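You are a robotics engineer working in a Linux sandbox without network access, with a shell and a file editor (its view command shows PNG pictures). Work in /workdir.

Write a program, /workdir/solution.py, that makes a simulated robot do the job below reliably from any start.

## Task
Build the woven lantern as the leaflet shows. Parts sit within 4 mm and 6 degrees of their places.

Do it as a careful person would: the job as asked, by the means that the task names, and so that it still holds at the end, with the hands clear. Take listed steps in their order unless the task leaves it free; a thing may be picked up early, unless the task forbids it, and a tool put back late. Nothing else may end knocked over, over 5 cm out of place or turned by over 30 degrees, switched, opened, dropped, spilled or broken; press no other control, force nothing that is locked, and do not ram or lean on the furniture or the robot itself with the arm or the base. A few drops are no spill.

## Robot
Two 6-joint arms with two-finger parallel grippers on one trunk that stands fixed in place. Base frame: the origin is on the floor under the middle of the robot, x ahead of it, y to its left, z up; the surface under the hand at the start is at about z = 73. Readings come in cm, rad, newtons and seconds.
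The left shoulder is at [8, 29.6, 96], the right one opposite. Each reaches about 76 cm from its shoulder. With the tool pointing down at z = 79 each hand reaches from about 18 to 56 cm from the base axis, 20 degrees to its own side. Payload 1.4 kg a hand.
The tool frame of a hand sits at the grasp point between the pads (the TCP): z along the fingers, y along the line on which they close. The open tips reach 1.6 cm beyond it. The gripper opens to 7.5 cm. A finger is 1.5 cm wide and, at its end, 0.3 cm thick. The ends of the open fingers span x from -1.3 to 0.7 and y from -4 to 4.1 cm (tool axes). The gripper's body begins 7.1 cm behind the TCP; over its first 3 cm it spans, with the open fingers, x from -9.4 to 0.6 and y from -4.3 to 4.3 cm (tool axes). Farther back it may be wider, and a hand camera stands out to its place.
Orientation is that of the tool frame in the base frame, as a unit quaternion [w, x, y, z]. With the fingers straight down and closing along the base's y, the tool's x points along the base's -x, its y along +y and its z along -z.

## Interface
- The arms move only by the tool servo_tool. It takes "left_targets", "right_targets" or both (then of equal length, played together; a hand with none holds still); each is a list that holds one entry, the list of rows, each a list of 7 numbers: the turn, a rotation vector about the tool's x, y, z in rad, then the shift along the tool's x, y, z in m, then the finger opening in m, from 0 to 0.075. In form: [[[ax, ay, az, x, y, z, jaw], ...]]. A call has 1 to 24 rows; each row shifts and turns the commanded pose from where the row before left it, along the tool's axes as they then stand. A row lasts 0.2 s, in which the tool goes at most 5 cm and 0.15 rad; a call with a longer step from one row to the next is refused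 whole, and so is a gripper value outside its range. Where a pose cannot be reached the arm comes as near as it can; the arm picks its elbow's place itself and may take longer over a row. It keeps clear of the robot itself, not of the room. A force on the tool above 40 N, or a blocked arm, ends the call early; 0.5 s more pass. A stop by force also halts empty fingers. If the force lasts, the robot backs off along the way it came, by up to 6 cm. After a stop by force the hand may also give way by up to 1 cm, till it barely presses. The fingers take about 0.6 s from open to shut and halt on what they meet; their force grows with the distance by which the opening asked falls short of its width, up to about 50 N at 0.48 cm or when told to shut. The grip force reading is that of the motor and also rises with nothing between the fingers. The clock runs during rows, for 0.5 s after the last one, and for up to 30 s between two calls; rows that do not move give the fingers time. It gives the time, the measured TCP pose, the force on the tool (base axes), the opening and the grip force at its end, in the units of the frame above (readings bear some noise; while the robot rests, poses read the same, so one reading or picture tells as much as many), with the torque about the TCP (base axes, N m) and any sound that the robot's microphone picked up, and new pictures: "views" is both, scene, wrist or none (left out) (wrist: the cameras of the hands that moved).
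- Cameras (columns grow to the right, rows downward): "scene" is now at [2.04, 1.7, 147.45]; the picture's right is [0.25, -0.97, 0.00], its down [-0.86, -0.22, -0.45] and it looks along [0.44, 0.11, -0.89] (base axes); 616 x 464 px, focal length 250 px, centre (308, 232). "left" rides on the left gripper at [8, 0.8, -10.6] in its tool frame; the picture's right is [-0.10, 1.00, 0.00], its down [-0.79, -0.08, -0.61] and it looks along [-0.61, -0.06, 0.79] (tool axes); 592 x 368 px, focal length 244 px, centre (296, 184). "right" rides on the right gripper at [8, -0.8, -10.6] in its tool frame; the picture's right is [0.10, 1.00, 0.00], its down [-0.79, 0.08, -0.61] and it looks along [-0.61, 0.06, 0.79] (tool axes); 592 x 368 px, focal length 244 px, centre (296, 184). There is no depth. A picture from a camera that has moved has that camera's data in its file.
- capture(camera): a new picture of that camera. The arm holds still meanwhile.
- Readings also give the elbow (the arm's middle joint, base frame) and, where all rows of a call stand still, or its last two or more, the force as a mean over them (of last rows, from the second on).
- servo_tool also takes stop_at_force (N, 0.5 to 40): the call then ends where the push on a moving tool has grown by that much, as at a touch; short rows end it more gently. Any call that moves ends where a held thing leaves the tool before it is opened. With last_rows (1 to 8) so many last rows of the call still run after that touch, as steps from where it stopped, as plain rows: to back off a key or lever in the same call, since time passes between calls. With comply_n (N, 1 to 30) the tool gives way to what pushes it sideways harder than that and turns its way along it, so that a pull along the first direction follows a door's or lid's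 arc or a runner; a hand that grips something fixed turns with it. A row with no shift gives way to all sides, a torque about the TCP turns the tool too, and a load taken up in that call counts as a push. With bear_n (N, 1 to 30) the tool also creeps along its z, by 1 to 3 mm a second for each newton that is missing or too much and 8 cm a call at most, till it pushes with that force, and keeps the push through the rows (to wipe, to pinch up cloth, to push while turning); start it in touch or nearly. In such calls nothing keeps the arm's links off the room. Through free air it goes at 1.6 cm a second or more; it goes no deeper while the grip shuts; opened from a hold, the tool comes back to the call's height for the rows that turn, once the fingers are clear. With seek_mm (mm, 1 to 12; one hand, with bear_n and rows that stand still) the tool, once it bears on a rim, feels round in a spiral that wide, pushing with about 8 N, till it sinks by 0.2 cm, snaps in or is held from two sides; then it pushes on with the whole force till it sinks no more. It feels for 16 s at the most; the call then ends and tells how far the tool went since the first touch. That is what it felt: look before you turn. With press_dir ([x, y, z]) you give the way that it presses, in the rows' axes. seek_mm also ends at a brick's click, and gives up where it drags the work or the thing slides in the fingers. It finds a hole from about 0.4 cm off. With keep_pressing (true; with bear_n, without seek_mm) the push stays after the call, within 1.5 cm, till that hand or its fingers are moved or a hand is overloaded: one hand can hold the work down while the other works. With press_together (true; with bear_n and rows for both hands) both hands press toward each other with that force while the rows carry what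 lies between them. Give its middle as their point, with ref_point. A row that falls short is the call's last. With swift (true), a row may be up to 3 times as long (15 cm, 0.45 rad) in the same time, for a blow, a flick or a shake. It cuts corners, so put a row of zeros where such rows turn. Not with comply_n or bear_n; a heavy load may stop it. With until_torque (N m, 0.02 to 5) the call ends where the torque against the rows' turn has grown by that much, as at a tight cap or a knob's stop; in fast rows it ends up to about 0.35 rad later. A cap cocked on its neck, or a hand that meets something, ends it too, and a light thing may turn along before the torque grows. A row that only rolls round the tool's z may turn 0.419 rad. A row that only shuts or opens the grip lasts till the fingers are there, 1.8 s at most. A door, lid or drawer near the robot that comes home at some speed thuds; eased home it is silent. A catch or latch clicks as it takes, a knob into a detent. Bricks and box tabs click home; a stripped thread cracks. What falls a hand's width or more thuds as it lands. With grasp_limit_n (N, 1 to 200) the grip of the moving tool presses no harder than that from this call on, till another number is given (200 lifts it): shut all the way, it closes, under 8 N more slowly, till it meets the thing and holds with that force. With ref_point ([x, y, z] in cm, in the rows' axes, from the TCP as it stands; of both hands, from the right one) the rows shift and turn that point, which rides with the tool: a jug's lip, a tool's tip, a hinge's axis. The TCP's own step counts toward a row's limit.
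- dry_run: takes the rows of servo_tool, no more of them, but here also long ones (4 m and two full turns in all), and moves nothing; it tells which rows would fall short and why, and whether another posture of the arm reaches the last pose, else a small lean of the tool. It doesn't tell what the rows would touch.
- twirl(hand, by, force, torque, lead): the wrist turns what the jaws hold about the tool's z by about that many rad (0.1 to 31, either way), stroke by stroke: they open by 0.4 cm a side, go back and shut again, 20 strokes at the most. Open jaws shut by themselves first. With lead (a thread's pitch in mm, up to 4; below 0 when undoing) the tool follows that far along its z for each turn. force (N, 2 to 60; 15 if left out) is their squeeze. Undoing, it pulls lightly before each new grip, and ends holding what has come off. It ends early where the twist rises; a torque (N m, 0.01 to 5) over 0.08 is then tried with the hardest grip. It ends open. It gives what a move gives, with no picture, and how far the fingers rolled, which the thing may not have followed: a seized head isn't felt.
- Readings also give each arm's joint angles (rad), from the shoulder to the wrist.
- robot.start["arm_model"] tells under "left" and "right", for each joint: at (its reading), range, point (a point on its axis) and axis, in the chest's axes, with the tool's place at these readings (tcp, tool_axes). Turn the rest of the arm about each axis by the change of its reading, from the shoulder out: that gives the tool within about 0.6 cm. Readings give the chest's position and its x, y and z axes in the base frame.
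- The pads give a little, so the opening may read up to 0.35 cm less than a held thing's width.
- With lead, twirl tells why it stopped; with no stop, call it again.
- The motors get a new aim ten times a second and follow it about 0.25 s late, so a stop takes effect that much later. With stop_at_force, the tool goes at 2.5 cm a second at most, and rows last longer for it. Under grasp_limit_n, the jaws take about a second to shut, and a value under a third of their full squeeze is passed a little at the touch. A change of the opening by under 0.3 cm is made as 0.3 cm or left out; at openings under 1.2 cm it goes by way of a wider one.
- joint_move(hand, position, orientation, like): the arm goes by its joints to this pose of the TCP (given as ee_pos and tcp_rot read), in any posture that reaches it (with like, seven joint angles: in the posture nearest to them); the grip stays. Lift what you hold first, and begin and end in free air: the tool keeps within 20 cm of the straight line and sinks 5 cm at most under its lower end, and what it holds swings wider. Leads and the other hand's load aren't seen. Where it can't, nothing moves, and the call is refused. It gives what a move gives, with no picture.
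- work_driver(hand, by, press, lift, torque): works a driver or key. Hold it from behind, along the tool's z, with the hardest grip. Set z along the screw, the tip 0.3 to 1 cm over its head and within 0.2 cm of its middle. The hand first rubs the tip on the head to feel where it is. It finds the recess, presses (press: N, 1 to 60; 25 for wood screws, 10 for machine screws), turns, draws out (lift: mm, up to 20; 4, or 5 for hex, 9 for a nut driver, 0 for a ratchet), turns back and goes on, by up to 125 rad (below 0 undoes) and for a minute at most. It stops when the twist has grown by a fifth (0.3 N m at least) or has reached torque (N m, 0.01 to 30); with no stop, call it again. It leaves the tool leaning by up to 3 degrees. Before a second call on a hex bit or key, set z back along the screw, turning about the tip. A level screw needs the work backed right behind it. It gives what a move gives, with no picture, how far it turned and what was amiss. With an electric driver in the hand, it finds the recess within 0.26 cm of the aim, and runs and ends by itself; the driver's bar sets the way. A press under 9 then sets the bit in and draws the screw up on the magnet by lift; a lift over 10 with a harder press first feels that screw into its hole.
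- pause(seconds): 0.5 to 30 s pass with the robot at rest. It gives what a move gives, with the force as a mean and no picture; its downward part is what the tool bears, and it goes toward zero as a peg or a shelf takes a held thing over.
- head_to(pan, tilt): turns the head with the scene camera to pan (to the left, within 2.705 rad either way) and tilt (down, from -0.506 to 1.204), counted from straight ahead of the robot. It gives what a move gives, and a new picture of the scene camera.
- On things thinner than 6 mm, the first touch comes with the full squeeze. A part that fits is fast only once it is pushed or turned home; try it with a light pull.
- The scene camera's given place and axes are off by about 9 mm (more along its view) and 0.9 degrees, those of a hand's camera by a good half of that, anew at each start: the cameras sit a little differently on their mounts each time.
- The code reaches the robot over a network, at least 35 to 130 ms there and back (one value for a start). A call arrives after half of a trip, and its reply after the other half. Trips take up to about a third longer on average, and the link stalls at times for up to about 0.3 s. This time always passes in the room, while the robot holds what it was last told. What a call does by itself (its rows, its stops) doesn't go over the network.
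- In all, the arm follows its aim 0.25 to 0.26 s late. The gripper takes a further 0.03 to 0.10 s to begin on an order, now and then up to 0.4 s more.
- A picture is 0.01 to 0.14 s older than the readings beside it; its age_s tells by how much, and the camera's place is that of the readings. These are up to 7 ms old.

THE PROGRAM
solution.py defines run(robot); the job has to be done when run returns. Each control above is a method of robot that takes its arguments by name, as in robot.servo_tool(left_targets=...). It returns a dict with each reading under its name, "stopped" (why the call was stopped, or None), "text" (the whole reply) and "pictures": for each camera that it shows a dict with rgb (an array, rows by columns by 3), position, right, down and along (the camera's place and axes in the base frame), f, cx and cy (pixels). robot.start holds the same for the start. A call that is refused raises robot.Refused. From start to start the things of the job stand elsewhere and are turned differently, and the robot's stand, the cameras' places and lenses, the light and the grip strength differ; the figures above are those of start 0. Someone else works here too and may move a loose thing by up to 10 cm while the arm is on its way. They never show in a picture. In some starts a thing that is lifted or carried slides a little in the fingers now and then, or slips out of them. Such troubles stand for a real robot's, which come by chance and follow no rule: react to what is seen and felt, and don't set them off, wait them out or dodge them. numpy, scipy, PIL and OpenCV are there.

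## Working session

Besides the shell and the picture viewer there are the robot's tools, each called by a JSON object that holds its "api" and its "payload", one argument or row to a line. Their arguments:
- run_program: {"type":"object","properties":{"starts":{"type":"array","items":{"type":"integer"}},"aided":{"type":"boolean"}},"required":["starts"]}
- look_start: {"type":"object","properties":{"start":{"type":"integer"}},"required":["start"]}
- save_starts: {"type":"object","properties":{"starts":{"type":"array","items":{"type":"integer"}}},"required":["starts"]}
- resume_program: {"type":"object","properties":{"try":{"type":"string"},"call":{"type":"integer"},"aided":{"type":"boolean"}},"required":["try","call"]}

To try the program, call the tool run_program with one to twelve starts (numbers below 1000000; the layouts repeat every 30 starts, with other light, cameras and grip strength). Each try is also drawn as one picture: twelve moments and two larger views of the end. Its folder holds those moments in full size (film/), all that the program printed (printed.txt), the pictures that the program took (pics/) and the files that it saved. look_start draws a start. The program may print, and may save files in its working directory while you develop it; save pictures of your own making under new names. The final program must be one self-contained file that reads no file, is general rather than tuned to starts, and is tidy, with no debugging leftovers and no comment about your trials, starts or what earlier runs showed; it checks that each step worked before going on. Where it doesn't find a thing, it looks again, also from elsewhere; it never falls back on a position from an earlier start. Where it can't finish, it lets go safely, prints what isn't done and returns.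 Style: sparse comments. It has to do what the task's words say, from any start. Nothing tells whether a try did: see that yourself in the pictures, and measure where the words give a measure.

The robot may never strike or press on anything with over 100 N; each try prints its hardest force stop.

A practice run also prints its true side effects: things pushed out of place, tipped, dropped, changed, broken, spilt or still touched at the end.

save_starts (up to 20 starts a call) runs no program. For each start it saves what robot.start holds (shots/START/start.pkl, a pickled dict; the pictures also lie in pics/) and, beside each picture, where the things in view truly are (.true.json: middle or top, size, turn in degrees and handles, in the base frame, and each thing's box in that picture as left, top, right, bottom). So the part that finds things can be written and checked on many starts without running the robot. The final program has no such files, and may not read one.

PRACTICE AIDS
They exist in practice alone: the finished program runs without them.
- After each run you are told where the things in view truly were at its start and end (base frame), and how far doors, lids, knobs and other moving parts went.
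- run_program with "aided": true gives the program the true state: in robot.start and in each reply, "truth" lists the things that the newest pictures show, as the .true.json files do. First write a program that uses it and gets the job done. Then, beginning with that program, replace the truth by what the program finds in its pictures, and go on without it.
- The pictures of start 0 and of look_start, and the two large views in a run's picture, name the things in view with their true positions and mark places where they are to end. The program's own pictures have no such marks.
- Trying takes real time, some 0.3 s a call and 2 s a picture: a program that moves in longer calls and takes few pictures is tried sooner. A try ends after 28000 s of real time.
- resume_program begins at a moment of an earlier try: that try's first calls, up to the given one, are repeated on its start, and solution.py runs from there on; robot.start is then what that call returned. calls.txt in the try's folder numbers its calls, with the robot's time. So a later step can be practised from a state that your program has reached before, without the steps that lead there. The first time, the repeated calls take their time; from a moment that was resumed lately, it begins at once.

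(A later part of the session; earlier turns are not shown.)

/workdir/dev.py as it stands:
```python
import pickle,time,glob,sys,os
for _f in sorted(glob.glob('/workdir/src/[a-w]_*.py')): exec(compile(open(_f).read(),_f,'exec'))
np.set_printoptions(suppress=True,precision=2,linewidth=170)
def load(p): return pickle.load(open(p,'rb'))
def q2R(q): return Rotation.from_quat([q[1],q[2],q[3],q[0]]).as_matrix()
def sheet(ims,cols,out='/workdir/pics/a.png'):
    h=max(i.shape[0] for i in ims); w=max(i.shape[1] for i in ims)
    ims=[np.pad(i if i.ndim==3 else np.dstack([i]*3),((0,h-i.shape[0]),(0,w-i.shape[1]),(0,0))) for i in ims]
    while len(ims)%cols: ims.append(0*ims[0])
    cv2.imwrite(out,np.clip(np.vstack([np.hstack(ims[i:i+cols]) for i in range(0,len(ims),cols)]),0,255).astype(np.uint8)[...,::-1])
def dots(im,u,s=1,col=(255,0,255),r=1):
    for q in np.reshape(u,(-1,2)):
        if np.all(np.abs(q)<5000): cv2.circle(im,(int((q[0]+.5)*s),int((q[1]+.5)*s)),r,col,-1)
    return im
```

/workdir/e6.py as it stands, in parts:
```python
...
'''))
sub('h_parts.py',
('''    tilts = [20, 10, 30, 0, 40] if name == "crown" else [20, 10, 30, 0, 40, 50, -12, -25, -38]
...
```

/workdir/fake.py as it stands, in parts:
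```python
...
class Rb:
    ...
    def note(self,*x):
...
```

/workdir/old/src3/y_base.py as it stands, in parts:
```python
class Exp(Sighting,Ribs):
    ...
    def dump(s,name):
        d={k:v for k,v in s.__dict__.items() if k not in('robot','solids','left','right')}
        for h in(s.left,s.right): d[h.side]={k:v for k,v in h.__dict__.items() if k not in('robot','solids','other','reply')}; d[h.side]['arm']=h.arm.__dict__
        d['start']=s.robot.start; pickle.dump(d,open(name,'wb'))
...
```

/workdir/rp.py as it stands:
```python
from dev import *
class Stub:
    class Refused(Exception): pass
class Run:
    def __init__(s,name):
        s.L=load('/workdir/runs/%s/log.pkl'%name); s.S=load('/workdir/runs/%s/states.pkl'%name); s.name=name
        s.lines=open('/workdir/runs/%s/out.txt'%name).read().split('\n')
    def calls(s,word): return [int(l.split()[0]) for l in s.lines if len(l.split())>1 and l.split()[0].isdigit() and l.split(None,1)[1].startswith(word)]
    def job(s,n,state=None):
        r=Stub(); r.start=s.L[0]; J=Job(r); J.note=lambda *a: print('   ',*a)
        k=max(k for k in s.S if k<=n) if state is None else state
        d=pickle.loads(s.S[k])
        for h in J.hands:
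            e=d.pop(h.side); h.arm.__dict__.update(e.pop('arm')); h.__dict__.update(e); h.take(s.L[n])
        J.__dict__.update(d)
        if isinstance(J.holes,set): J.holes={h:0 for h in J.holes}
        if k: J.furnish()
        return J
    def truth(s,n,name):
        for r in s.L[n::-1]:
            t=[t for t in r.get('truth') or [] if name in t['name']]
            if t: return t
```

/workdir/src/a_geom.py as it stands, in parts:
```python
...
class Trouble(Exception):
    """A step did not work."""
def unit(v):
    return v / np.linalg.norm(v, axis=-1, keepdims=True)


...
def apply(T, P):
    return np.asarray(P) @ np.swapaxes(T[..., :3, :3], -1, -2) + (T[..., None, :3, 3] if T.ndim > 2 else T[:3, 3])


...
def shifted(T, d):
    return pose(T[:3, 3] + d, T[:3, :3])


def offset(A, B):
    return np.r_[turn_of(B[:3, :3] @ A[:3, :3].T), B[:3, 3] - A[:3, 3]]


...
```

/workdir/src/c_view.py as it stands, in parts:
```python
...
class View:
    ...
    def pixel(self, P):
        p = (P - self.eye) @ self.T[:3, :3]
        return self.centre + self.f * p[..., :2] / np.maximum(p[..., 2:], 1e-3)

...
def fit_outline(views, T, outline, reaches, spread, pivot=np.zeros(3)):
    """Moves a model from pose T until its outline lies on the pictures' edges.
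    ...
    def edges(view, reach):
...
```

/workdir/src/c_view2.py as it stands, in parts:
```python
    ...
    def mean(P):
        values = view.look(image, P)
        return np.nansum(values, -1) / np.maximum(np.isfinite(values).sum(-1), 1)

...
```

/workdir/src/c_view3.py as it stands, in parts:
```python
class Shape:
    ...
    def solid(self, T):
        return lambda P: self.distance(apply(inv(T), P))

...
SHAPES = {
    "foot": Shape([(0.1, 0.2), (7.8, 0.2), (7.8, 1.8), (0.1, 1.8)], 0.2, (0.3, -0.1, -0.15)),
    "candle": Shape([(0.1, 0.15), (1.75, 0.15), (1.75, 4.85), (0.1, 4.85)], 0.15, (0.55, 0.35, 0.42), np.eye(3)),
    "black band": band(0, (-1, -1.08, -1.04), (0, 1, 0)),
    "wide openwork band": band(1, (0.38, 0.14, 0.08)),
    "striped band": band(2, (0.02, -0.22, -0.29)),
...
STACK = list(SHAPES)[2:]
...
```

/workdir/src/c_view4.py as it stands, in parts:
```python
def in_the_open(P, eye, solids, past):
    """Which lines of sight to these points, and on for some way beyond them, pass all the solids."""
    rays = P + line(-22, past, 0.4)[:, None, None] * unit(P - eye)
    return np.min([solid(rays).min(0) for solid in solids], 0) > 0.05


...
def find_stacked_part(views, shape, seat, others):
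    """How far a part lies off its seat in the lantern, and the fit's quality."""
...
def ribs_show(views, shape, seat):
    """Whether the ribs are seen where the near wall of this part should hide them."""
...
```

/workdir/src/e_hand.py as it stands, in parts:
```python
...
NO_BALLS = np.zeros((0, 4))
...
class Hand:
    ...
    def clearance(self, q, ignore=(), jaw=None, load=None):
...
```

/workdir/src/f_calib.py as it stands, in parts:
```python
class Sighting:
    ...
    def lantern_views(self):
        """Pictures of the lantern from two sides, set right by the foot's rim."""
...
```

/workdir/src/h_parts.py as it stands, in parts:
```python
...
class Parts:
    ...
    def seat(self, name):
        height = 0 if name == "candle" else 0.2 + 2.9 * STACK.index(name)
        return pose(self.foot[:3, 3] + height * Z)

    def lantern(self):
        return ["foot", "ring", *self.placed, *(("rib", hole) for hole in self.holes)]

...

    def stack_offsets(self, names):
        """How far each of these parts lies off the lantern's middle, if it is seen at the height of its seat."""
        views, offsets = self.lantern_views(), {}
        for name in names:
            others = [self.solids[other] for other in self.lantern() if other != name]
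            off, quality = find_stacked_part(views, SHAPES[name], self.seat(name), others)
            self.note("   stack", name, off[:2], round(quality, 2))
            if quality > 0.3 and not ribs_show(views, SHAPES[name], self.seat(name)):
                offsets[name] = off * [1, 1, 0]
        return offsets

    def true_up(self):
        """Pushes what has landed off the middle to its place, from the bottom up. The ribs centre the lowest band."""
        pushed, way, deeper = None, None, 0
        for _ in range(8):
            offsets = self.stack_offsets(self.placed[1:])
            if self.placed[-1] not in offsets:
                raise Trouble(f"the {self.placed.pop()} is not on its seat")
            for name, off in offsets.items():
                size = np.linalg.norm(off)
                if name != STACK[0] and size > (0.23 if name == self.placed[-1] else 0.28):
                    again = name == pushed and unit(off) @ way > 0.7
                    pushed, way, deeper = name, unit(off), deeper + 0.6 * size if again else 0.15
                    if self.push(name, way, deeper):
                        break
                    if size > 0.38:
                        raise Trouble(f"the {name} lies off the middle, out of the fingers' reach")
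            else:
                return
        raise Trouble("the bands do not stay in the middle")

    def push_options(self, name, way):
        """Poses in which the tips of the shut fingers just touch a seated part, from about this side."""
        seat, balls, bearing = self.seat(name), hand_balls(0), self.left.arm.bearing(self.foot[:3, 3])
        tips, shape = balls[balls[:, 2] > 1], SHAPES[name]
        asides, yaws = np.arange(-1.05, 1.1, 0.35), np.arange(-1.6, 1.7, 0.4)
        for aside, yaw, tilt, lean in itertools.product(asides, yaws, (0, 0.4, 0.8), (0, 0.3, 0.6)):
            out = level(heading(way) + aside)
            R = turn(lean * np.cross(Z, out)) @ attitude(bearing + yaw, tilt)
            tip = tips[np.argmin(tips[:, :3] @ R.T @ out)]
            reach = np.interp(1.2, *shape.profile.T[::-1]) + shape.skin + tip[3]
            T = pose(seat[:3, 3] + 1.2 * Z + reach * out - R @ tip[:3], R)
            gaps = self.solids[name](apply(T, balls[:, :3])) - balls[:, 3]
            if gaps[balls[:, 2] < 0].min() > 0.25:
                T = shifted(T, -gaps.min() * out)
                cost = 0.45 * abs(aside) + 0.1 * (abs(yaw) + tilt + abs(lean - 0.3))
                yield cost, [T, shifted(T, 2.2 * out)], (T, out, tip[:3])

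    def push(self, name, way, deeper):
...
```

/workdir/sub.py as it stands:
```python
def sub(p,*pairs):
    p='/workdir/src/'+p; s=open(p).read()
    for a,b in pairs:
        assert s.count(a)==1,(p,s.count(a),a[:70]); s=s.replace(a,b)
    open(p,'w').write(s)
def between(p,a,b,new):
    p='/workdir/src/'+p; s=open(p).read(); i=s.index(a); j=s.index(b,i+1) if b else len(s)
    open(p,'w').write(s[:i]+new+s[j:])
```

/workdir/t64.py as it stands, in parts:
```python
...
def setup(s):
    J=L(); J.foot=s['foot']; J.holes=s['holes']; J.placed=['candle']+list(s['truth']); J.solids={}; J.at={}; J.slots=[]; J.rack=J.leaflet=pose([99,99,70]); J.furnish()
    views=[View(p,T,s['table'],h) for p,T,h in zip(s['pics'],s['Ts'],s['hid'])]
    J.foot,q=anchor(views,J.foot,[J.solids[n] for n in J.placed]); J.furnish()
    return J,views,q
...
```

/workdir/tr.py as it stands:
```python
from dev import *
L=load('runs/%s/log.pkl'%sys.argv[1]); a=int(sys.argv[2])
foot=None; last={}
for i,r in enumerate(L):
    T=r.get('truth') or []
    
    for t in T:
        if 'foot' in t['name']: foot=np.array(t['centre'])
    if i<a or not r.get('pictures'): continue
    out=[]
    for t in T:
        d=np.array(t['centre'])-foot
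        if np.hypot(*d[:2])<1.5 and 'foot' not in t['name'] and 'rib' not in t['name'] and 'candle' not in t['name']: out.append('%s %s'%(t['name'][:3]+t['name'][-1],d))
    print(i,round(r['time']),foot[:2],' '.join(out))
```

```bash
cd /workdir && cat > t79.py <<'E'
from rp import *
import re,glob
rows={}
for d in sorted(glob.glob('runs/04*')):
    name=d[5:]; R=Run(name); out={}
    for l in R.lines:
        m=re.match(r'(\d+)    stack (.*) \[(.*)\] ([\d.]+)',l)
        if not m or float(m[4])<0.3: continue
        n=int(m[1]); est=np.array(m[3].split(),float); key={'black band':'black lantern band','crown':'crown'}.get(m[2],m[2].split()[0])
        T=R.L[n].get('truth') or []
        f=[t for t in T if 'foot' in t['name']]; p=[t for t in T if key in t['name']]
        if not f or not p: continue
        tr=(np.array(p[0]['centre'])-f[0]['centre'])[:2]
        if np.abs(tr).max()>1: continue
        out.setdefault(m[2],[]).append(est-tr); rows.setdefault(m[2],[]).append(est-tr)
    print(name[4:],' '.join('%s %s'%(k[:3],np.round(np.mean(v,0)*100).astype(int)) for k,v in out.items()))
for k,v in rows.items(): print(k,np.mean(v,0),np.std(v,0),len(v))
E
python3 t79.py; grep -E "stack narrow|push|slide" runs/043_start146/out.txt | tail -14 | cut -c1-90; python3 tr.py 043_start146 440 | cut -c1-160 | tail -14
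```

```text
start149 bla [-30   5] wid [1 0] str [-3  5] nar [ 6 -8] red [-3 -4] cro [-4 -2]
start151 bla [-15 -50] wid [-2  2] str [-11  -6] nar [-3 -3] red [-9  4] cro [-9 -1]
start130 bla [-12  16] wid [3 2] str [-2 -5] nar [-1  7] red [ 3 -6] cro [2 7]
start137 bla [ -2 -20] wid [ 6 -7] str [-4 -5] nar [ 1 -4] red [-4 -6] cro [  5 -11]
start122 bla [-7 -2] wid [-7 11] str [-2  5] nar [-1  1] red [-2  4] cro [-9  7]
start128 bla [-3  9] wid [-4  4] str [ 0 -3] nar [-3 13] red [0 6] cro [0 7]
start129 bla [20  1] wid [-2  6] str [  2 -11] nar [ 1 -2] red [ 6 -4] cro [10 -7]
start140 bla [ -6 -21] wid [-2 -4] str [-4 -2] nar [-4  0] red [-2  3] cro [-6 -1]
start123 bla [-26  12] wid [-2 -2] str [ 6 -5] nar [-3  3] red [ 2 -4] cro [ 0 -1]
start131 bla [-29 -16] wid [-10  -1] str [-6 -6] nar [-6 -2] red [-3  0] cro [-3  4]
start135 bla [-38   3] wid [0 2] str [-2 -1] nar [-12   3] red [1 3] cro [3 4]
start138 bla [-17  14] wid [-1  4] str [-2  0] nar [-1  2] red [ 8 -3] cro [2 4]
start144 bla [-27 -12] wid [-3 -1] str [-5 -5] nar [18 21] red [4 3] cro [-3  5]
start146 bla [-27 -40] wid [0 2] str [-3 -4] nar [31 17] red [0 0] cro [4 8]
black band [-0.17 -0.06] [0.26 0.28] 124
wide openwork band [-0.02  0.01] [0.05 0.06] 112
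striped band [-0.02 -0.03] [0.05 0.05] 92
narrow openwork band [0.05 0.06] [0.17 0.12] 68
red band [0.01 0.  ] [0.05 0.04] 41
crown [-0.01  0.03] [0.05 0.05] 19
407 push wide openwork band [ 0.67 -0.74] 0.15 0.98
428 slide striped band 5.4
445 slide narrow openwork band 3.6
453    stack narrow openwork band [0.3  0.03] 0.62
453 push narrow openwork band [0.99 0.11] 0.15 1.02
461    stack narrow openwork band [-0.21 -0.09] 0.7
468 slide red band 1.4
475    stack narrow openwork band [0.3  0.12] 0.6
475 push narrow openwork band [0.92 0.38] 0.15 0.92
486    stack narrow openwork band [0.3 0.1] 0.58
486 push narrow openwork band [0.95 0.33] 0.34 0.92
497    stack narrow openwork band [0.14 0.07] 0.62
608 slide crown 0.2
616    stack narrow openwork band [0.15 0.07] 0.65
475 934 [45.9 19.7] blad [-0.1  0.1  2.1] widd [0.  0.1 5.1] strd [0.1 0.1 8. ] nard [-0.2 -0.1 10.9] redd [ 0.3  0.2 13.8]
485 957 [45.9 19.7] blad [-0.1  0.1  2.1] widd [0.  0.1 5.1] strd [0.1 0.1 8. ] nard [-0.2 -0.1 10.9] redd [ 0.3  0.2 13.8]
486 961 [45.9 19.7] blad [-0.1  0.1  2.1] widd [0.  0.1 5.1] strd [0.1 0.1 8. ] nard [-0.2 -0.1 10.9] redd [ 0.3  0.2 13.8]
496 983 [45.9 19.7] blad [-0.1  0.1  2.1] widd [0.  0.1 5.1] strd [0.1 0.1 8. ] nard [-0.3 -0.2 10.9] redd [ 0.1  0.1 13.8]
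497 988 [45.9 19.7] blad [-0.1  0.1  2.1] widd [0.  0.1 5.1] strd [0.1 0.1 8. ] nard [-0.3 -0.2 10.9] redd [ 0.1  0.1 13.8]
498 994 [45.9 19.7] blad [-0.1  0.1  2.1] widd [0.  0.1 5.1] strd [0.1 0.1 8. ] nard [-0.3 -0.2 10.9] redd [ 0.1  0.1 13.8]
556 1071 [45.9 19.7] blad [-0.1  0.1  2.1] widd [0.  0.1 5.1] strd [0.1 0.1 8. ] nard [-0.3 -0.2 10.9] redd [ 0.1  0.1 13.8]
602 1135 [45.9 19.7] blad [-0.1  0.1  2.1] widd [0.  0.1 5.1] strd [0.1 0.1 8. ] nard [-0.3 -0.2 10.9] redd [ 0.1  0.1 13.8]
603 1140 [45.9 19.7] blad [-0.1  0.1  2.1] widd [0.  0.1 5.1] strd [0.1 0.1 8. ] nard [-0.3 -0.2 10.9] redd [ 0.1  0.1 13.8]
604 1142 [45.9 19.7] blad [-0.1  0.1  2.1] widd [0.  0.1 5.1] strd [0.1 0.1 8. ] nard [-0.3 -0.2 10.9] redd [ 0.1  0.1 13.8]
607 1152 [45.9 19.7] blad [-0.1  0.1  2.1] widd [0.  0.1 5.1] strd [0.1 0.1 8. ] nard [-0.3 -0.2 10.9] redd [ 0.1  0.1 13.8]
608 1158 [45.9 19.7] blad [-0.1  0.1  2.1] widd [0.  0.1 5.1] strd [0.1 0.1 8. ] nard [-0.3 -0.2 10.9] redd [ 0.1  0.1 13.8] blan [ 0.1 -0.3 19.8]
615 1169 [45.9 19.7] blad [-0.1  0.1  2.1] widd [0.  0.1 5. ] strd [0.1 0.1 7.9] nard [-0.3 -0.2 10.8] redd [ 0.1  0.1 13.7] blan [ 0.1 -0.1 16.5]
616 1173 [45.9 19.7] blad [-0.1  0.1  2.1] widd [0.  0.1 5. ] strd [0.1 0.1 7.9] nard [-0.3 -0.2 10.8] redd [ 0.1  0.1 13.7] blan [ 0.1 -0.1 16.5]
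```

```bash
cd /workdir && cat rp.py; cat t63.py | head -40; echo ----; cat t64.py | head -40; sed -n 1,40p dev.py | cut -c1-170
```

```text
from dev import *
class Stub:
    class Refused(Exception): pass
class Run:
    def __init__(s,name):
        s.L=load('/workdir/runs/%s/log.pkl'%name); s.S=load('/workdir/runs/%s/states.pkl'%name); s.name=name
        s.lines=open('/workdir/runs/%s/out.txt'%name).read().split('\n')
    def calls(s,word): return [int(l.split()[0]) for l in s.lines if len(l.split())>1 and l.split()[0].isdigit() and l.split(None,1)[1].startswith(word)]
    def job(s,n,state=None):
        r=Stub(); r.start=s.L[0]; J=Job(r); J.note=lambda *a: print('   ',*a)
        k=max(k for k in s.S if k<=n) if state is None else state
        d=pickle.loads(s.S[k])
        for h in J.hands:
            e=d.pop(h.side); h.arm.__dict__.update(e.pop('arm')); h.__dict__.update(e); h.take(s.L[n])
        J.__dict__.update(d)
        if isinstance(J.holes,set): J.holes={h:0 for h in J.holes}
        if k: J.furnish()
        return J
    def truth(s,n,name):
        for r in s.L[n::-1]:
            t=[t for t in r.get('truth') or [] if name in t['name']]
            if t: return t
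# builds stack.pkl: lantern view pairs with truth
from rp import *
import glob,os
S=[]
TN={'black band':'black lantern band','wide openwork band':'wide openwork band','striped band':'striped lantern band','narrow openwork band':'narrow openwork band','red band':'red lantern band','crown':'black lantern crown'}
for d in sorted(glob.glob('runs/0[2-9]*')):
    if not os.path.exists(d+'/states.pkl') or not os.path.exists(d+'/log.pkl'): continue
    R=Run(d[5:])
    if not R.L[0].get('truth'): continue
    for n in R.calls('anchor'):
        ns=[k for k in range(n,n-6,-1) if 'left' in R.L[k]['pictures']][:2][::-1]
        try: Js=[R.job(k,max(s for s in R.S if s<=ns[0])) for k in ns]
        except Exception as e: print(d,n,repr(e)); continue
        J=Js[0]; f=np.array(R.truth(n,'foot')[0]['centre']); tr={}
        for k,name in enumerate(STACK):
            t=R.truth(n,TN[name])
            if not t: break
            o=np.array(t[0]['centre'])-f
            if np.hypot(*o[:2])>1.5 or abs(o[2]-(2.1+2.9*k))>0.5: break
            tr[name]=o*[1,1,0]
        S.append(dict(name=d[5:8]+d[14:]+':%d'%n,pics=[R.L[k]['pictures']['left'] for k in ns],Ts=[j.left.T@j.left.mount for j in Js],
            hid=[np.vstack([PLATE_EDGE,moved(hand_balls(j.left.gap),j.left.T)]) for j in Js],table=J.left.table,foot=J.foot,holes=dict(J.holes),truth=tr))
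pickle.dump(S,open('stack.pkl','wb')); print(len(S),np.bincount([len(s['truth']) for s in S]))
----
from dev import *
np.set_printoptions(precision=2,suppress=True,linewidth=200)
import collections
class L(Sighting,Ribs,Parts): pass
def setup(s):
    J=L(); J.foot=s['foot']; J.holes=s['holes']; J.placed=['candle']+list(s['truth']); J.solids={}; J.at={}; J.slots=[]; J.rack=J.leaflet=pose([99,99,70]); J.furnish()
    views=[View(p,T,s['table'],h) for p,T,h in zip(s['pics'],s['Ts'],s['hid'])]
    J.foot,q=anchor(views,J.foot,[J.solids[n] for n in J.placed]); J.furnish()
    return J,views,q
if __name__=='__main__':
  res=collections.defaultdict(list)
  for s in load('stack.pkl'):
    J,views,q=setup(s); k=len(s['truth'])
    if q<0.2 or len(J.holes)<8: continue
    for i,name in enumerate(STACK[:k+1]):
        if len(sys.argv)>1 and i<k-1: continue
        off,quality=find_stacked_part(views,SHAPES[name],J.seat(name),[J.solids[o] for o in J.lantern() if o!=name])
        res[i,'absent' if i==k else 'top' if i==k-1 else 'under'].append((quality,np.linalg.norm((off-s['truth'].get(name,off))[:2]),s['name']))
  for key in sorted(res):
    q,e,n=zip(*res[key]); print(STACK[key[0]][:7],key[1],len(q),'q',np.percentile(q,[0,10,50,100]),'err',np.percentile(e,[50,90,100]),n[np.argmax(q) if key[1]=='absent' else np.argmin(q)],n[np.argmax(e)])
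import pickle,time,glob,sys,os
for _f in sorted(glob.glob('/workdir/src/[a-w]_*.py')): exec(compile(open(_f).read(),_f,'exec'))
np.set_printoptions(suppress=True,precision=2,linewidth=170)
def load(p): return pickle.load(open(p,'rb'))
def q2R(q): return Rotation.from_quat([q[1],q[2],q[3],q[0]]).as_matrix()
def sheet(ims,cols,out='/workdir/pics/a.png'):
    h=max(i.shape[0] for i in ims); w=max(i.shape[1] for i in ims)
    ims=[np.pad(i if i.ndim==3 else np.dstack([i]*3),((0,h-i.shape[0]),(0,w-i.shape[1]),(0,0))) for i in ims]
    while len(ims)%cols: ims.append(0*ims[0])
    cv2.imwrite(out,np.clip(np.vstack([np.hstack(ims[i:i+cols]) for i in range(0,len(ims),cols)]),0,255).astype(np.uint8)[...,::-1])
def dots(im,u,s=1,col=(255,0,255),r=1):
    for q in np.reshape(u,(-1,2)):
        if np.all(np.abs(q)<5000): cv2.circle(im,(int((q[0]+.5)*s),int((q[1]+.5)*s)),r,col,-1)
    return im
```

```bash
cd /workdir && time python3 t63.py && cat > t80.py <<'E'
from t64 import *
S={s['name']:s for s in load('stack.pkl')}
ims=[]
for key in sys.argv[2:]:
    s=S[key]; J,views,q=setup(s); name=STACK[int(sys.argv[1])]; shape=SHAPES[name]; seat=J.seat(name); others=[J.solids[o] for o in J.lantern() if o!=name]
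    off,quality=find_stacked_part(views,shape,seat,others); print(key,off,quality,s['truth'])
    for view in views:
        P,along,o=shape.edges(view.eye-seat[:3,3],128,0.4)
        outer,inner=(in_the_open(seat[:3,3]+P+0.4*o,view.eye,others,b) for b in (22,0))
        inner&=(np.sum(P*o*[1,1,0],1)<0)&(P[:,2]>2)&(shape.tint[1]>0)
        c=view.pixel(seat[:3,3]+1.5*Z).astype(int); x0,y0=c[0]-80,max(c[1]-80,0); k=4
        im=cv2.resize(np.nan_to_num(view.rgb[y0:y0+160,x0:x0+160]),None,fx=k,fy=k,interpolation=cv2.INTER_CUBIC)
        tr=s['truth'].get(name,0*Z)
        dots(im,view.pixel(seat[:3,3]+P[outer]+tr)-[x0,y0],k,(255,0,255)); dots(im,view.pixel(seat[:3,3]+P[inner]+tr)-[x0,y0],k,(0,0,255))
        dots(im,view.pixel(seat[:3,3]+P[outer|inner]+off)-[x0,y0],k,(0,255,255))
        ims.append(im)
sheet(ims,2)
E
python3 t80.py 3 043146:475
```

```text
292 [17 26 54 51 63 44 37]
043146:475 [ 0.3   0.12 -0.  ] 0.5985915492957746 {'black band': array([-0.1,  0.1,  0. ]), 'wide openwork band': array([0. , 0.1, 0. ]), 'striped band': array([0.1, 0.1, 0. ]), 'narrow openwork band': array([-0.2, -0.1,  0. ]), 'red band': array([0.3, 0.2, 0. ])}
real	1m11.631s
user	1m5.528s
sys	0m4.934s
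```

View /workdir/pics/a.png

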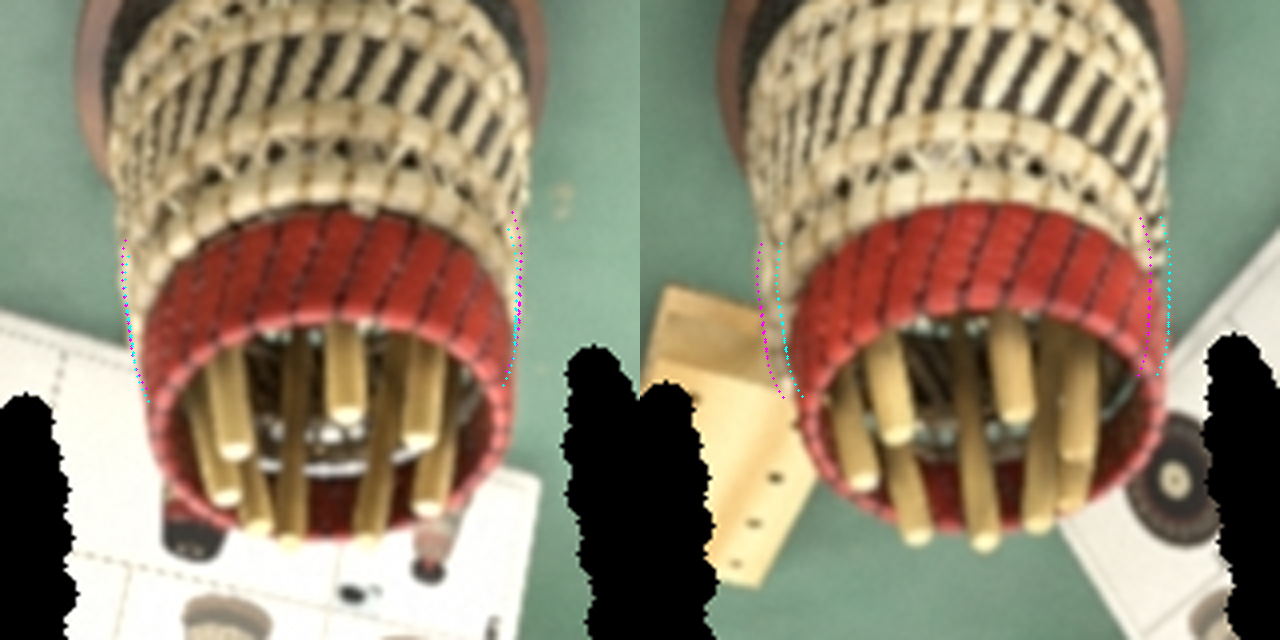

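```bash
cd /workdir && cat > t81.py <<'E'
from t64 import *
def fsp(views, shape, seat, others, m):
    sides = {}
    for view in views:
        P, along, off = shape.edges(view.eye - seat[:3, 3], 128, 0.4)
        outer, inner = (in_the_open(seat[:3, 3] + P + 0.4 * off, view.eye, others, past) for past in (22, 0))
        if m is not None: outer &= in_the_open(seat[:3, 3] + P + m * off, view.eye, others, -1)
        inner &= (np.sum(P * off * [1, 1, 0], 1) < 0) & (P[:, 2] > 2) & (shape.tint[1] > 0)
        sides[view] = [(image, least, P[seen], along[seen], off[seen])
                       for image, least, seen in ((view.rgb @ shape.mix, 10, outer), (-view.rgb[..., 2], 20, inner))]
    T, _, quality = fit_outline(views, seat, lambda view, *_: sides[view], (8, 6, 4, 3), [1e-4] * 3 + [0.5, 0.5, 0.01])
    return offset(seat, T)[3:], quality
res=collections.defaultdict(list); V=[(0,None),(1,None),(1,0.1),(1,0),(1,-0.1)]
for s in load('stack.pkl')[int(sys.argv[1])::2]:
    k=len(s['truth'])
    if k<3 or len(s['holes'])<8: continue
    J,views,q=setup(s)
    if q<0.2: continue
    for v in V:
        sol={o:J.solids[o] for o in J.lantern()}
        for i in range(k-1,max(0,k-4),-1):
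            name=STACK[i]
            off,quality=fsp(views,SHAPES[name],J.seat(name),[b for o,b in sol.items() if o!=name],v[1])
            if v[0] and quality>0.3: sol[name]=SHAPES[name].solid(shifted(J.seat(name),off))
            res[i,'top' if i==k-1 else 'under',v].append((quality,off[:2],s['truth'][name][:2],s['name']))
pickle.dump(dict(res),open('/tmp/r%s.pkl'%sys.argv[1],'wb'))
E
cat > t82.py <<'E'
from dev import *
a,b=load('/tmp/r0.pkl'),load('/tmp/r1.pkl')
for key in sorted(a,key=str):
    q,o,t,n=map(np.array,zip(*(a[key]+b[key]))); e=np.linalg.norm(o-t,axis=1); ok=q>0.3; so,st=np.linalg.norm(o,axis=1),np.linalg.norm(t,axis=1)
    wrong=ok&(so>0.28)&(np.sum(o*t,1)<0.4*so*so); missed=(st>0.35)&(~ok|(so<0.28))
    print(STACK[key[0]][:4],key[1],key[2],len(q),'lowq',(~ok).sum(),'qmin %.2f'%q.min(),'err',np.percentile(e[ok],[50,90,100]),'wrong',wrong.sum(),'missed',missed.sum(),'of',(st>0.35).sum())
E
time (OMP_NUM_THREADS=1 timeout 560 python3 t81.py 0 & OMP_NUM_THREADS=1 timeout 560 python3 t81.py 1; wait); python3 t82.py
```

```text
wide under (0, None) 114 lowq 0 qmin 0.46 err [0.06 0.13 0.51] wrong 1 missed 5 of 6
wide under (1, -0.1) 114 lowq 0 qmin 0.37 err [0.07 0.17 0.33] wrong 1 missed 5 of 6
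wide under (1, 0) 114 lowq 0 qmin 0.53 err [0.06 0.15 0.25] wrong 1 missed 5 of 6
wide under (1, 0.1) 114 lowq 0 qmin 0.53 err [0.06 0.14 0.24] wrong 1 missed 4 of 6
wide under (1, None) 114 lowq 0 qmin 0.47 err [0.06 0.13 0.4 ] wrong 1 missed 5 of 6
stri top (0, None) 51 lowq 0 qmin 0.51 err [0.06 0.11 0.16] wrong 0 missed 0 of 13
stri top (1, -0.1) 51 lowq 0 qmin 0.53 err [0.06 0.1  0.15] wrong 0 missed 0 of 13
stri top (1, 0) 51 lowq 0 qmin 0.53 err [0.06 0.1  0.15] wrong 0 missed 0 of 13
stri top (1, 0.1) 51 lowq 0 qmin 0.52 err [0.06 0.11 0.15] wrong 0 missed 0 of 13
stri top (1, None) 51 lowq 0 qmin 0.51 err [0.06 0.11 0.16] wrong 0 missed 0 of 13
stri under (0, None) 107 lowq 0 qmin 0.50 err [0.06 0.13 0.23] wrong 0 missed 0 of 0
stri under (1, -0.1) 107 lowq 0 qmin 0.58 err [0.07 0.13 0.44] wrong 1 missed 0 of 0
stri under (1, 0) 107 lowq 0 qmin 0.56 err [0.06 0.12 0.35] wrong 0 missed 0 of 0
stri under (1, 0.1) 107 lowq 0 qmin 0.58 err [0.06 0.12 0.21] wrong 0 missed 0 of 0
stri under (1, None) 107 lowq 0 qmin 0.52 err [0.06 0.12 0.15] wrong 0 missed 0 of 0
narr top (0, None) 63 lowq 0 qmin 0.44 err [0.07 0.12 0.26] wrong 0 missed 2 of 29
narr top (1, -0.1) 63 lowq 0 qmin 0.45 err [0.07 0.12 0.26] wrong 0 missed 1 of 29
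narr top (1, 0) 63 lowq 0 qmin 0.44 err [0.07 0.12 0.26] wrong 0 missed 1 of 29
narr top (1, 0.1) 63 lowq 0 qmin 0.44 err [0.07 0.12 0.26] wrong 0 missed 2 of 29
narr top (1, None) 63 lowq 0 qmin 0.44 err [0.07 0.12 0.26] wrong 0 missed 2 of 29
narr under (0, None) 81 lowq 0 qmin 0.39 err [0.11 0.42 0.55] wrong 3 missed 4 of 5
narr under (1, -0.1) 81 lowq 0 qmin 0.33 err [0.11 0.6  0.71] wrong 13 missed 3 of 5
narr under (1, 0) 81 lowq 0 qmin 0.35 err [0.1  0.57 0.63] wrong 7 missed 4 of 5
narr under (1, 0.1) 81 lowq 0 qmin 0.38 err [0.09 0.45 0.62] wrong 5 missed 4 of 5
narr under (1, None) 81 lowq 0 qmin 0.38 err [0.1  0.39 0.53] wrong 2 missed 4 of 5
red  top (0, None) 44 lowq 0 qmin 0.85 err [0.06 0.1  0.12] wrong 0 missed 0 of 7
red  top (1, -0.1) 44 lowq 0 qmin 0.89 err [0.06 0.1  0.12] wrong 0 missed 0 of 7
red  top (1, 0) 44 lowq 0 qmin 0.88 err [0.06 0.1  0.12] wrong 0 missed 0 of 7
red  top (1, 0.1) 44 lowq 0 qmin 0.87 err [0.06 0.1  0.12] wrong 0 missed 0 of 7
red  top (1, None) 44 lowq 0 qmin 0.85 err [0.06 0.1  0.12] wrong 0 missed 0 of 7
red  under (0, None) 37 lowq 0 qmin 0.64 err [0.07 0.09 0.13] wrong 0 missed 0 of 4
red  under (1, -0.1) 37 lowq 0 qmin 0.83 err [0.07 0.1  0.13] wrong 0 missed 0 of 4
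red  under (1, 0) 37 lowq 0 qmin 0.81 err [0.07 0.1  0.13] wrong 0 missed 0 of 4
red  under (1, 0.1) 37 lowq 0 qmin 0.76 err [0.07 0.09 0.13] wrong 0 missed 0 of 4
red  under (1, None) 37 lowq 0 qmin 0.65 err [0.07 0.09 0.13] wrong 0 missed 0 of 4
crow top (0, None) 37 lowq 0 qmin 0.33 err [0.07 0.14 0.36] wrong 1 missed 0 of 7
crow top (1, -0.1) 37 lowq 0 qmin 0.33 err [0.07 0.14 0.36] wrong 1 missed 0 of 7
crow top (1, 0) 37 lowq 0 qmin 0.33 err [0.07 0.14 0.36] wrong 1 missed 0 of 7
crow top (1, 0.1) 37 lowq 0 qmin 0.33 err [0.07 0.14 0.36] wrong 1 missed 0 of 7
crow top (1, None) 37 lowq 0 qmin 0.33 err [0.07 0.14 0.36] wrong 1 missed 0 of 7
real	7m42.290s
user	14m41.211s
sys	0m5.541s
```

```bash
cd /workdir && cat > t83.py <<'E'
from dev import *
import collections
S=collections.defaultdict(list)
for s in load('stack.pkl'): S[s['name'].split(':')[0]].append(s)
for run,L in S.items():
    if run<'036' or len(L[-1]['truth'])<6: continue
    out=[]
    for i,name in enumerate(STACK[:5]):
        tops=[s['truth'][name] for s in L if len(s['truth'])==i+1]
        if not tops: continue
        a,b=tops[-1],L[-1]['truth'][name]
        out.append('%s %.2f>%.2f(d%.2f)'%(name[:3],np.linalg.norm(a),np.linalg.norm(b),np.linalg.norm(a-b)))
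    print(run,' '.join(out))
E
python3 t83.py
```

```text
036104 bla 0.14>0.14(d0.00) wid 0.10>0.10(d0.00) str 0.22>0.22(d0.00) nar 0.22>0.10(d0.14) red 0.00>0.00(d0.00)
037113 bla 0.20>0.10(d0.10) wid 0.00>0.10(d0.10) str 0.14>0.22(d0.10) nar 0.28>0.28(d0.00) red 0.14>0.14(d0.00)
040149 bla 0.14>0.14(d0.00) wid 0.22>0.10(d0.20) str 0.20>0.20(d0.00) nar 0.14>0.14(d0.00) red 0.10>0.10(d0.00)
040151 bla 0.10>0.10(d0.00) wid 0.10>0.10(d0.00) str 0.20>0.20(d0.00) nar 0.14>0.14(d0.00) red 0.20>0.20(d0.00)
041130 bla 0.20>0.10(d0.10) wid 0.22>0.22(d0.00) str 0.14>0.14(d0.00) nar 0.14>0.14(d0.00) red 0.10>0.10(d0.00)
041137 bla 0.10>0.10(d0.00) wid 0.00>0.00(d0.00) str 0.20>0.20(d0.00) nar 0.14>0.14(d0.00) red 0.14>0.14(d0.00)
042122 bla 0.22>0.20(d0.10) wid 0.36>0.28(d0.10) str 0.14>0.14(d0.00) nar 0.10>0.00(d0.10) red 0.22>0.28(d0.10)
042128 bla 0.20>0.20(d0.00) wid 0.10>0.14(d0.10) str 0.00>0.00(d0.00) nar 0.32>0.32(d0.00) red 0.10>0.10(d0.00)
042129 bla 0.00>0.10(d0.10) wid 0.22>0.22(d0.00) str 0.20>0.20(d0.00) nar 0.00>0.00(d0.00) red 0.00>0.00(d0.00)
042140 bla 0.20>0.20(d0.00) wid 0.10>0.10(d0.20) str 0.20>0.30(d0.10) nar 0.10>0.20(d0.10) red 0.10>0.20(d0.10)
043123 bla 0.10>0.10(d0.00) wid 0.10>0.14(d0.10) str 0.14>0.14(d0.00) nar 0.10>0.10(d0.00) red 0.22>0.22(d0.00)
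043131 bla 0.14>0.14(d0.00) wid 0.22>0.32(d0.10) str 0.22>0.20(d0.10) nar 0.22>0.14(d0.10) red 0.14>0.14(d0.00)
043135 bla 0.14>0.14(d0.00) wid 0.14>0.14(d0.00) str 0.14>0.14(d0.00) nar 0.28>0.28(d0.00) red 0.14>0.14(d0.00)
043138 bla 0.14>0.10(d0.10) wid 0.20>0.10(d0.10) str 0.14>0.20(d0.32) nar 0.20>0.20(d0.00) red 0.20>0.22(d0.10)
043144 bla 0.22>0.22(d0.00) wid 0.14>0.22(d0.10) str 0.22>0.28(d0.10) nar 0.10>0.28(d0.36) red 0.20>0.20(d0.00)
043146 bla 0.14>0.14(d0.00) wid 0.10>0.10(d0.00) str 0.14>0.14(d0.00) nar 0.22>0.36(d0.14) red 0.14>0.14(d0.00)
```

```bash
cd /workdir && cat > q.py <<'E'
from sub import *
sub('c_view4.py',
("""        inner &= (np.sum(P * off""","""        outer &= in_the_open(seat[:3, 3] + P + 0.1 * off, view.eye, others, -1)
        inner &= (np.sum(P * off"""))
between('h_parts.py',"    def stack_offsets","    def push_options",'''    def stack_offsets(self, names):
        """How far each of these parts lies off the lantern's middle, if it is seen at the height of its seat."""
        views, offsets = self.lantern_views(), {}
        solids = {name: self.solids[name] for name in self.lantern()}
        for name in reversed(names):
            shape, seat = SHAPES[name], self.seat(name)
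            off, quality = find_stacked_part(views, shape, seat, [solids[other] for other in solids if other != name])
            self.note("   stack", name, off[:2], round(quality, 2))
            if quality > 0.3 and not ribs_show(views, shape, seat):
                offsets[name], solids[name] = off * [1, 1, 0], shape.solid(shifted(seat, off))
        return offsets

    def true_up(self):
        """Pushes what has landed off the middle to its place, from the bottom up.

        The ribs centre the lowest band, and the narrow one is hidden once the red one lies on it.
        """
        top, pushed, way, deeper = self.placed[-1], None, None, 0
        names = [name for name in self.placed[2:-1] if name != "narrow openwork band"] + [top]
        for allowed in np.linspace(0.18, 0.3, 9):
            offsets = self.stack_offsets(names)
            if top not in offsets:
                raise Trouble(f"the {self.placed.pop()} is not on its seat")
            for name, off in reversed(offsets.items()):
                size = np.linalg.norm(off)
                if name != STACK[0] and size > (allowed if name == top else 0.3):
                    again = name == pushed and unit(off) @ way > 0.7
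                    pushed, way, deeper = name, unit(off), deeper + 0.6 * size if again else 0.15
                    if self.push(name, way, deeper):
                        break
                    if size > 0.38:
                        raise Trouble(f"the {name} lies off the middle, out of the fingers' reach")
            else:
                return
        raise Trouble("the bands do not stay in the middle")

''')
E
python3 q.py
grep -E "^4[6-9][0-9] " runs/043_start123/out.txt | cut -c1-130 | head -14; echo; grep -E "^31[2-9] " runs/043_start144/out.txt | cut -c1-130; python3 - <<'E'
import sys; sys.argv=['x']
from rp import *
R=Run('043_start144')
for i in range(315,321):
    r=R.L[i]; t=R.truth(i,'black lantern band')[0]; print(i,np.round(r['left_ee_pos'],2),r['left_contact_force'],r['left_finger_gap'],t['centre'],t['tilt'])
R=Run('043_start138')
for i in range(570,586):
    r=R.L[i]; J=R.job(i); print(i,np.round(J.left.T[:3,3]-J.foot[:3,3],2),r['left_contact_force'],r['left_finger_gap'])
E
grep -E "^5[4-9][0-9] (count|stra)" runs/043_start138/out.txt | cut -c1-130
```

```text
471 count [0, 1, 2, 3, 4, 5, 6, 7] [-0.46 -0.09  0.08 -0.01  0.14 -0.15  0.17  0.03]
471 straighten 0 -1 0.3 2.16
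483 count [0, 2, 3, 4, 5, 6, 7] [ 0.23  0.05 -0.07  0.13 -0.19  0.16  0.08]
483 TROUBLE true_ribs Trouble('not all ribs stand in the foot') 
489 survey {'crown': array([30. , -3.2])}
490 foot [-0.02 -0.05 -0.16  0.02  0.09  0.03] 0.40625
492 anchor [ 0.01 -0.11] 0.97
493 count [0, 1, 2, 3, 4, 5, 6, 7] [ 0.2  -0.11  0.08  0.    0.17 -0.22  0.13  0.04]
493 STEP add_ring crown
494 locate left crown [-0.1  -0.42  0.18] 0.8366996628396651
495 pick left crown [-0.06 -0.02 -0.07] 0.87 -54.63475031197218 19.999999999999996

313 locate left black band [-0.94  1.3   0.03] 0.8731888731320698
314 pick left black band [-1.06 -0.9   0.12] 0.38 51.71181425381807 19.683498079413685
319 TROUBLE add_ring Trouble('the fingers have missed') 
315 [34.76 56.94 80.15] [0.3, 0.7, -0.3] 2.98 [31.5, 60.9, 74.5] 0
316 [34.8  56.96 76.68] [0.8, 0.6, 0.3] 2.98 [32.8, 53.0, 74.5] 0
317 [34.7  56.73 76.49] [-0.2, -0.3, 0.4] 2.98 [32.8, 52.7, 74.5] 0
318 [34.67 56.75 76.45] [0.1, 0.6, 0.3] 0.0 [32.8, 52.7, 74.5] 0
319 [34.86 56.77 76.5 ] [-1.1, 0.0, -0.3] 3.0 [32.8, 52.7, 74.5] 0
320 [34.96 56.96 80.35] [0.9, 0.1, -1.0] 3.0 [32.8, 52.7, 74.5] 0
570 [ 0.08 -4.54 19.38] [-0.9, 0.2, 0.1] 7.47
571 [ 0.08 -4.55 19.48] [0.0, 0.0, 0.9] 7.47
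572 [-0.12 -4.52 16.52] [-0.9, 1.6, -0.9] 7.47
573 [ 0.26 -4.51 17.04] [3.9, -0.7, 0.4] 7.47
574 [ 0.11 -4.56 17.03] [2.1, -0.4, 1.0] 7.47
575 [ 1.49 -4.43 16.76] [0.3, -0.1, 0.4] 7.47
576 [ 1.39 -5.04 16.95] [3.4, -1.7, 3.0] 7.47
577 [ 1.9  -5.06 18.06] [-2.9, 2.0, 10.2] 7.5
578 [ 1.02 -5.03 16.91] [-2.2, 1.5, 4.2] 7.5
579 [ 0.98 -5.32 17.26] [-0.3, 0.3, 11.9] 7.5
580 [ 0.87 -5.3  17.17] [-3.3, 2.1, 8.3] 7.5
581 [ 0.98 -5.34 17.18] [-0.2, 0.6, 13.2] 7.5
582 [ 0.98 -5.4  17.16] [-1.8, 1.6, 14.3] 7.5
583 [ 1.44 -4.8  17.3 ] [0.2, -0.2, 4.4] 7.47
584 [ 1.39 -4.79 19.29] [3.7, -1.8, 0.8] 7.47
585 [ 1.14 -0.79 21.69] [-2.0, 1.3, 0.3] 7.47
547 count [0, 1, 2, 3, 4, 5, 6, 7] [-0.01 -0.2  -0.29 -0.23  0.42  0.32  0.22  0.89]
547 straighten 4 1 0.3 1.76
556 straighten 5 1 0.3 1.93
569 straighten 7 1 0.3 1.9
586 count [0, 1, 2, 3, 4, 5, 6, 7] [-0.06 -0.28 -0.48 -0.19  0.11 -0.2   0.21 -0.06]
586 straighten 2 -1 0.29 1.01
```

```bash
cd /workdir && python3 - <<'E'
import sys; sys.argv=['x']
from rp import *
R=Run('043_start138')
for i in range(571,585):
    r=R.L[i]; J=R.job(i); h=J.left; T=h.T
    tips=apply(T,[[0,3.9,1.5],[0,-3.9,1.5]])-J.foot[:3,3]
    cl={str(k)[:8]:round(float(h.clearance(h.q[None],[o for o in J.solids if o!=k]+['arm'],7.5,NO_BALLS)[0]),1) for k in J.solids}
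    print(i,h.read,tips.ravel(),r['left_contact_force'],{k:v for k,v in cl.items() if v<0.6},r['time'])
print(h.arm.range.T)
A=Run('043_start144'); B=Run('043_start123')
sheet([A.L[314]['pictures']['left']['rgb'],B.L[483]['pictures']['left']['rgb']],2)
print([t['centre'] for t in A.L[314]['truth'] if 'black lantern band' in t['name']],[t['centre'] for t in A.L[315].get('truth',[]) if 'black lantern band' in t['name']])
E
python3 tr.py 043_start138 565 | sed -n 1,12p | cut -c1-150
```

```text
571 [0.4  0.95 0.57 1.38 1.72 0.33] [ 0.61 -0.66 18.05  0.54 -8.46 18.08] [0.0, 0.0, 0.9] {} 1230.0
572 [0.4  0.89 0.78 1.22 1.72 0.33] [ 0.4  -0.62 15.1   0.34 -8.42 15.11] [-0.9, 1.6, -0.9] {} 1231.4
573 [0.4  0.89 0.77 1.22 1.73 0.34] [ 0.77 -0.61 15.63  0.79 -8.41 15.63] [3.9, -0.7, 0.4] {} 1232.1
574 [0.4  0.89 0.78 1.22 1.73 0.34] [ 0.61 -0.66 15.62  0.63 -8.46 15.62] [2.1, -0.4, 1.0] {} 1232.9
575 [0.39 1.02 0.54 1.33 1.72 0.33] [ 1.97 -0.53 15.35  2.   -8.33 15.34] [0.3, -0.1, 0.4] {"('rib', ": 0.2} 1234.3
576 [0.4  1.04 0.49 1.36 1.72 0.33] [ 1.9  -1.14 15.55  1.88 -8.94 15.53] [3.4, -1.7, 3.0] {"('rib', ": -0.4} 1235.1
577 [0.41 0.98 0.57 1.29 1.77 0.33] [ 2.48 -1.13 16.77  2.5  -8.92 16.59] [-2.9, 2.0, 10.2] {"('rib', ": 0.4} 1235.9
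578 [0.41 1.   0.58 1.32 1.75 0.34] [ 1.54 -1.09 15.6   1.52 -8.89 15.4 ] [-2.2, 1.5, 4.2] {"('rib', ": -0.2} 1237.1
579 [0.42 1.01 0.55 1.34 1.75 0.34] [ 1.5  -1.39 15.94  1.5  -9.19 15.76] [-0.3, 0.3, 11.9] {"('rib', ": 0.0} 1237.9
580 [0.42 0.99 0.58 1.32 1.75 0.35] [ 1.38 -1.37 15.84  1.4  -9.17 15.68] [-3.3, 2.1, 8.3] {"('rib', ": 0.0} 1238.7
581 [0.41 0.99 0.58 1.32 1.74 0.35] [ 1.49 -1.42 15.82  1.5  -9.22 15.73] [-0.2, 0.6, 13.2] {"('rib', ": -0.0} 1239.5
582 [0.41 0.99 0.58 1.32 1.74 0.35] [ 1.5  -1.48 15.8   1.51 -9.28 15.71] [-1.8, 1.6, 14.3] {"('rib', ": -0.1} 1240.4
583 [0.41 0.98 0.59 1.3  1.75 0.34] [ 1.96 -0.87 15.97  2.01 -8.67 15.83] [0.2, -0.2, 4.4] {"('rib', ": 0.1} 1241.8
584 [0.41 0.92 0.64 1.27 1.75 0.34] [ 1.97 -0.89 17.91  2.01 -8.69 17.91] [3.7, -1.8, 0.8] {} 1242.9
[[-2.58 -1.54  0.29 -1.54  0.03 -2.06]
 [ 3.02  2.06  3.05  1.54  3.11  2.06]]
[[31.5, 60.9, 74.5]] [[31.5, 60.9, 74.5]]
586 1253 [51.5 15.6] blad [0.1 0.  2.1] widd [0.1 0.  5.1] strd [0.2 0.  8. ] nard [ 0.   0.2 10.9] redd [ 0.1  0.2 13.8]
600 1282 [51.5 15.6] blad [0.1 0.  2.1] widd [0.1 0.  5.1] strd [0.2 0.  8. ] nard [ 0.   0.2 10.9] redd [ 0.1  0.2 13.8]
602 1289 [51.5 15.6] blad [0.1 0.  2.1] widd [0.1 0.  5.1] strd [0.2 0.  8. ] nard [ 0.   0.2 10.9] redd [ 0.1  0.2 13.8]
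603 1292 [51.5 15.6] blad [0.1 0.  2.1] widd [0.1 0.  5.1] strd [0.2 0.  8. ] nard [ 0.   0.2 10.9] redd [ 0.1  0.2 13.8]
606 1301 [51.5 15.6] blad [0.1 0.  2.1] widd [0.1 0.  5.1] strd [0.2 0.  8. ] nard [ 0.   0.2 10.9] redd [ 0.1  0.2 13.8]
608 1312 [51.5 15.6] blad [0.1 0.  2.1] widd [0.1 0.  5.1] strd [0.2 0.  8. ] nard [ 0.   0.2 10.9] redd [ 0.1  0.2 13.8] blan [-0.1  0.  19.5]
618 1325 [51.5 15.6] blad [0.1 0.  2.1] widd [0.1 0.  5. ] strd [0.2 0.  7.9] nard [ 0.   0.2 10.8] redd [ 0.1  0.2 13.7] blan [ 0.   0.  16.5]
619 1330 [51.5 15.6] blad [0.1 0.  2.1] widd [0.1 0.  5. ] strd [0.2 0.  7.9] nard [ 0.   0.2 10.8] redd [ 0.1  0.2 13.7] blan [ 0.   0.  16.5]
```

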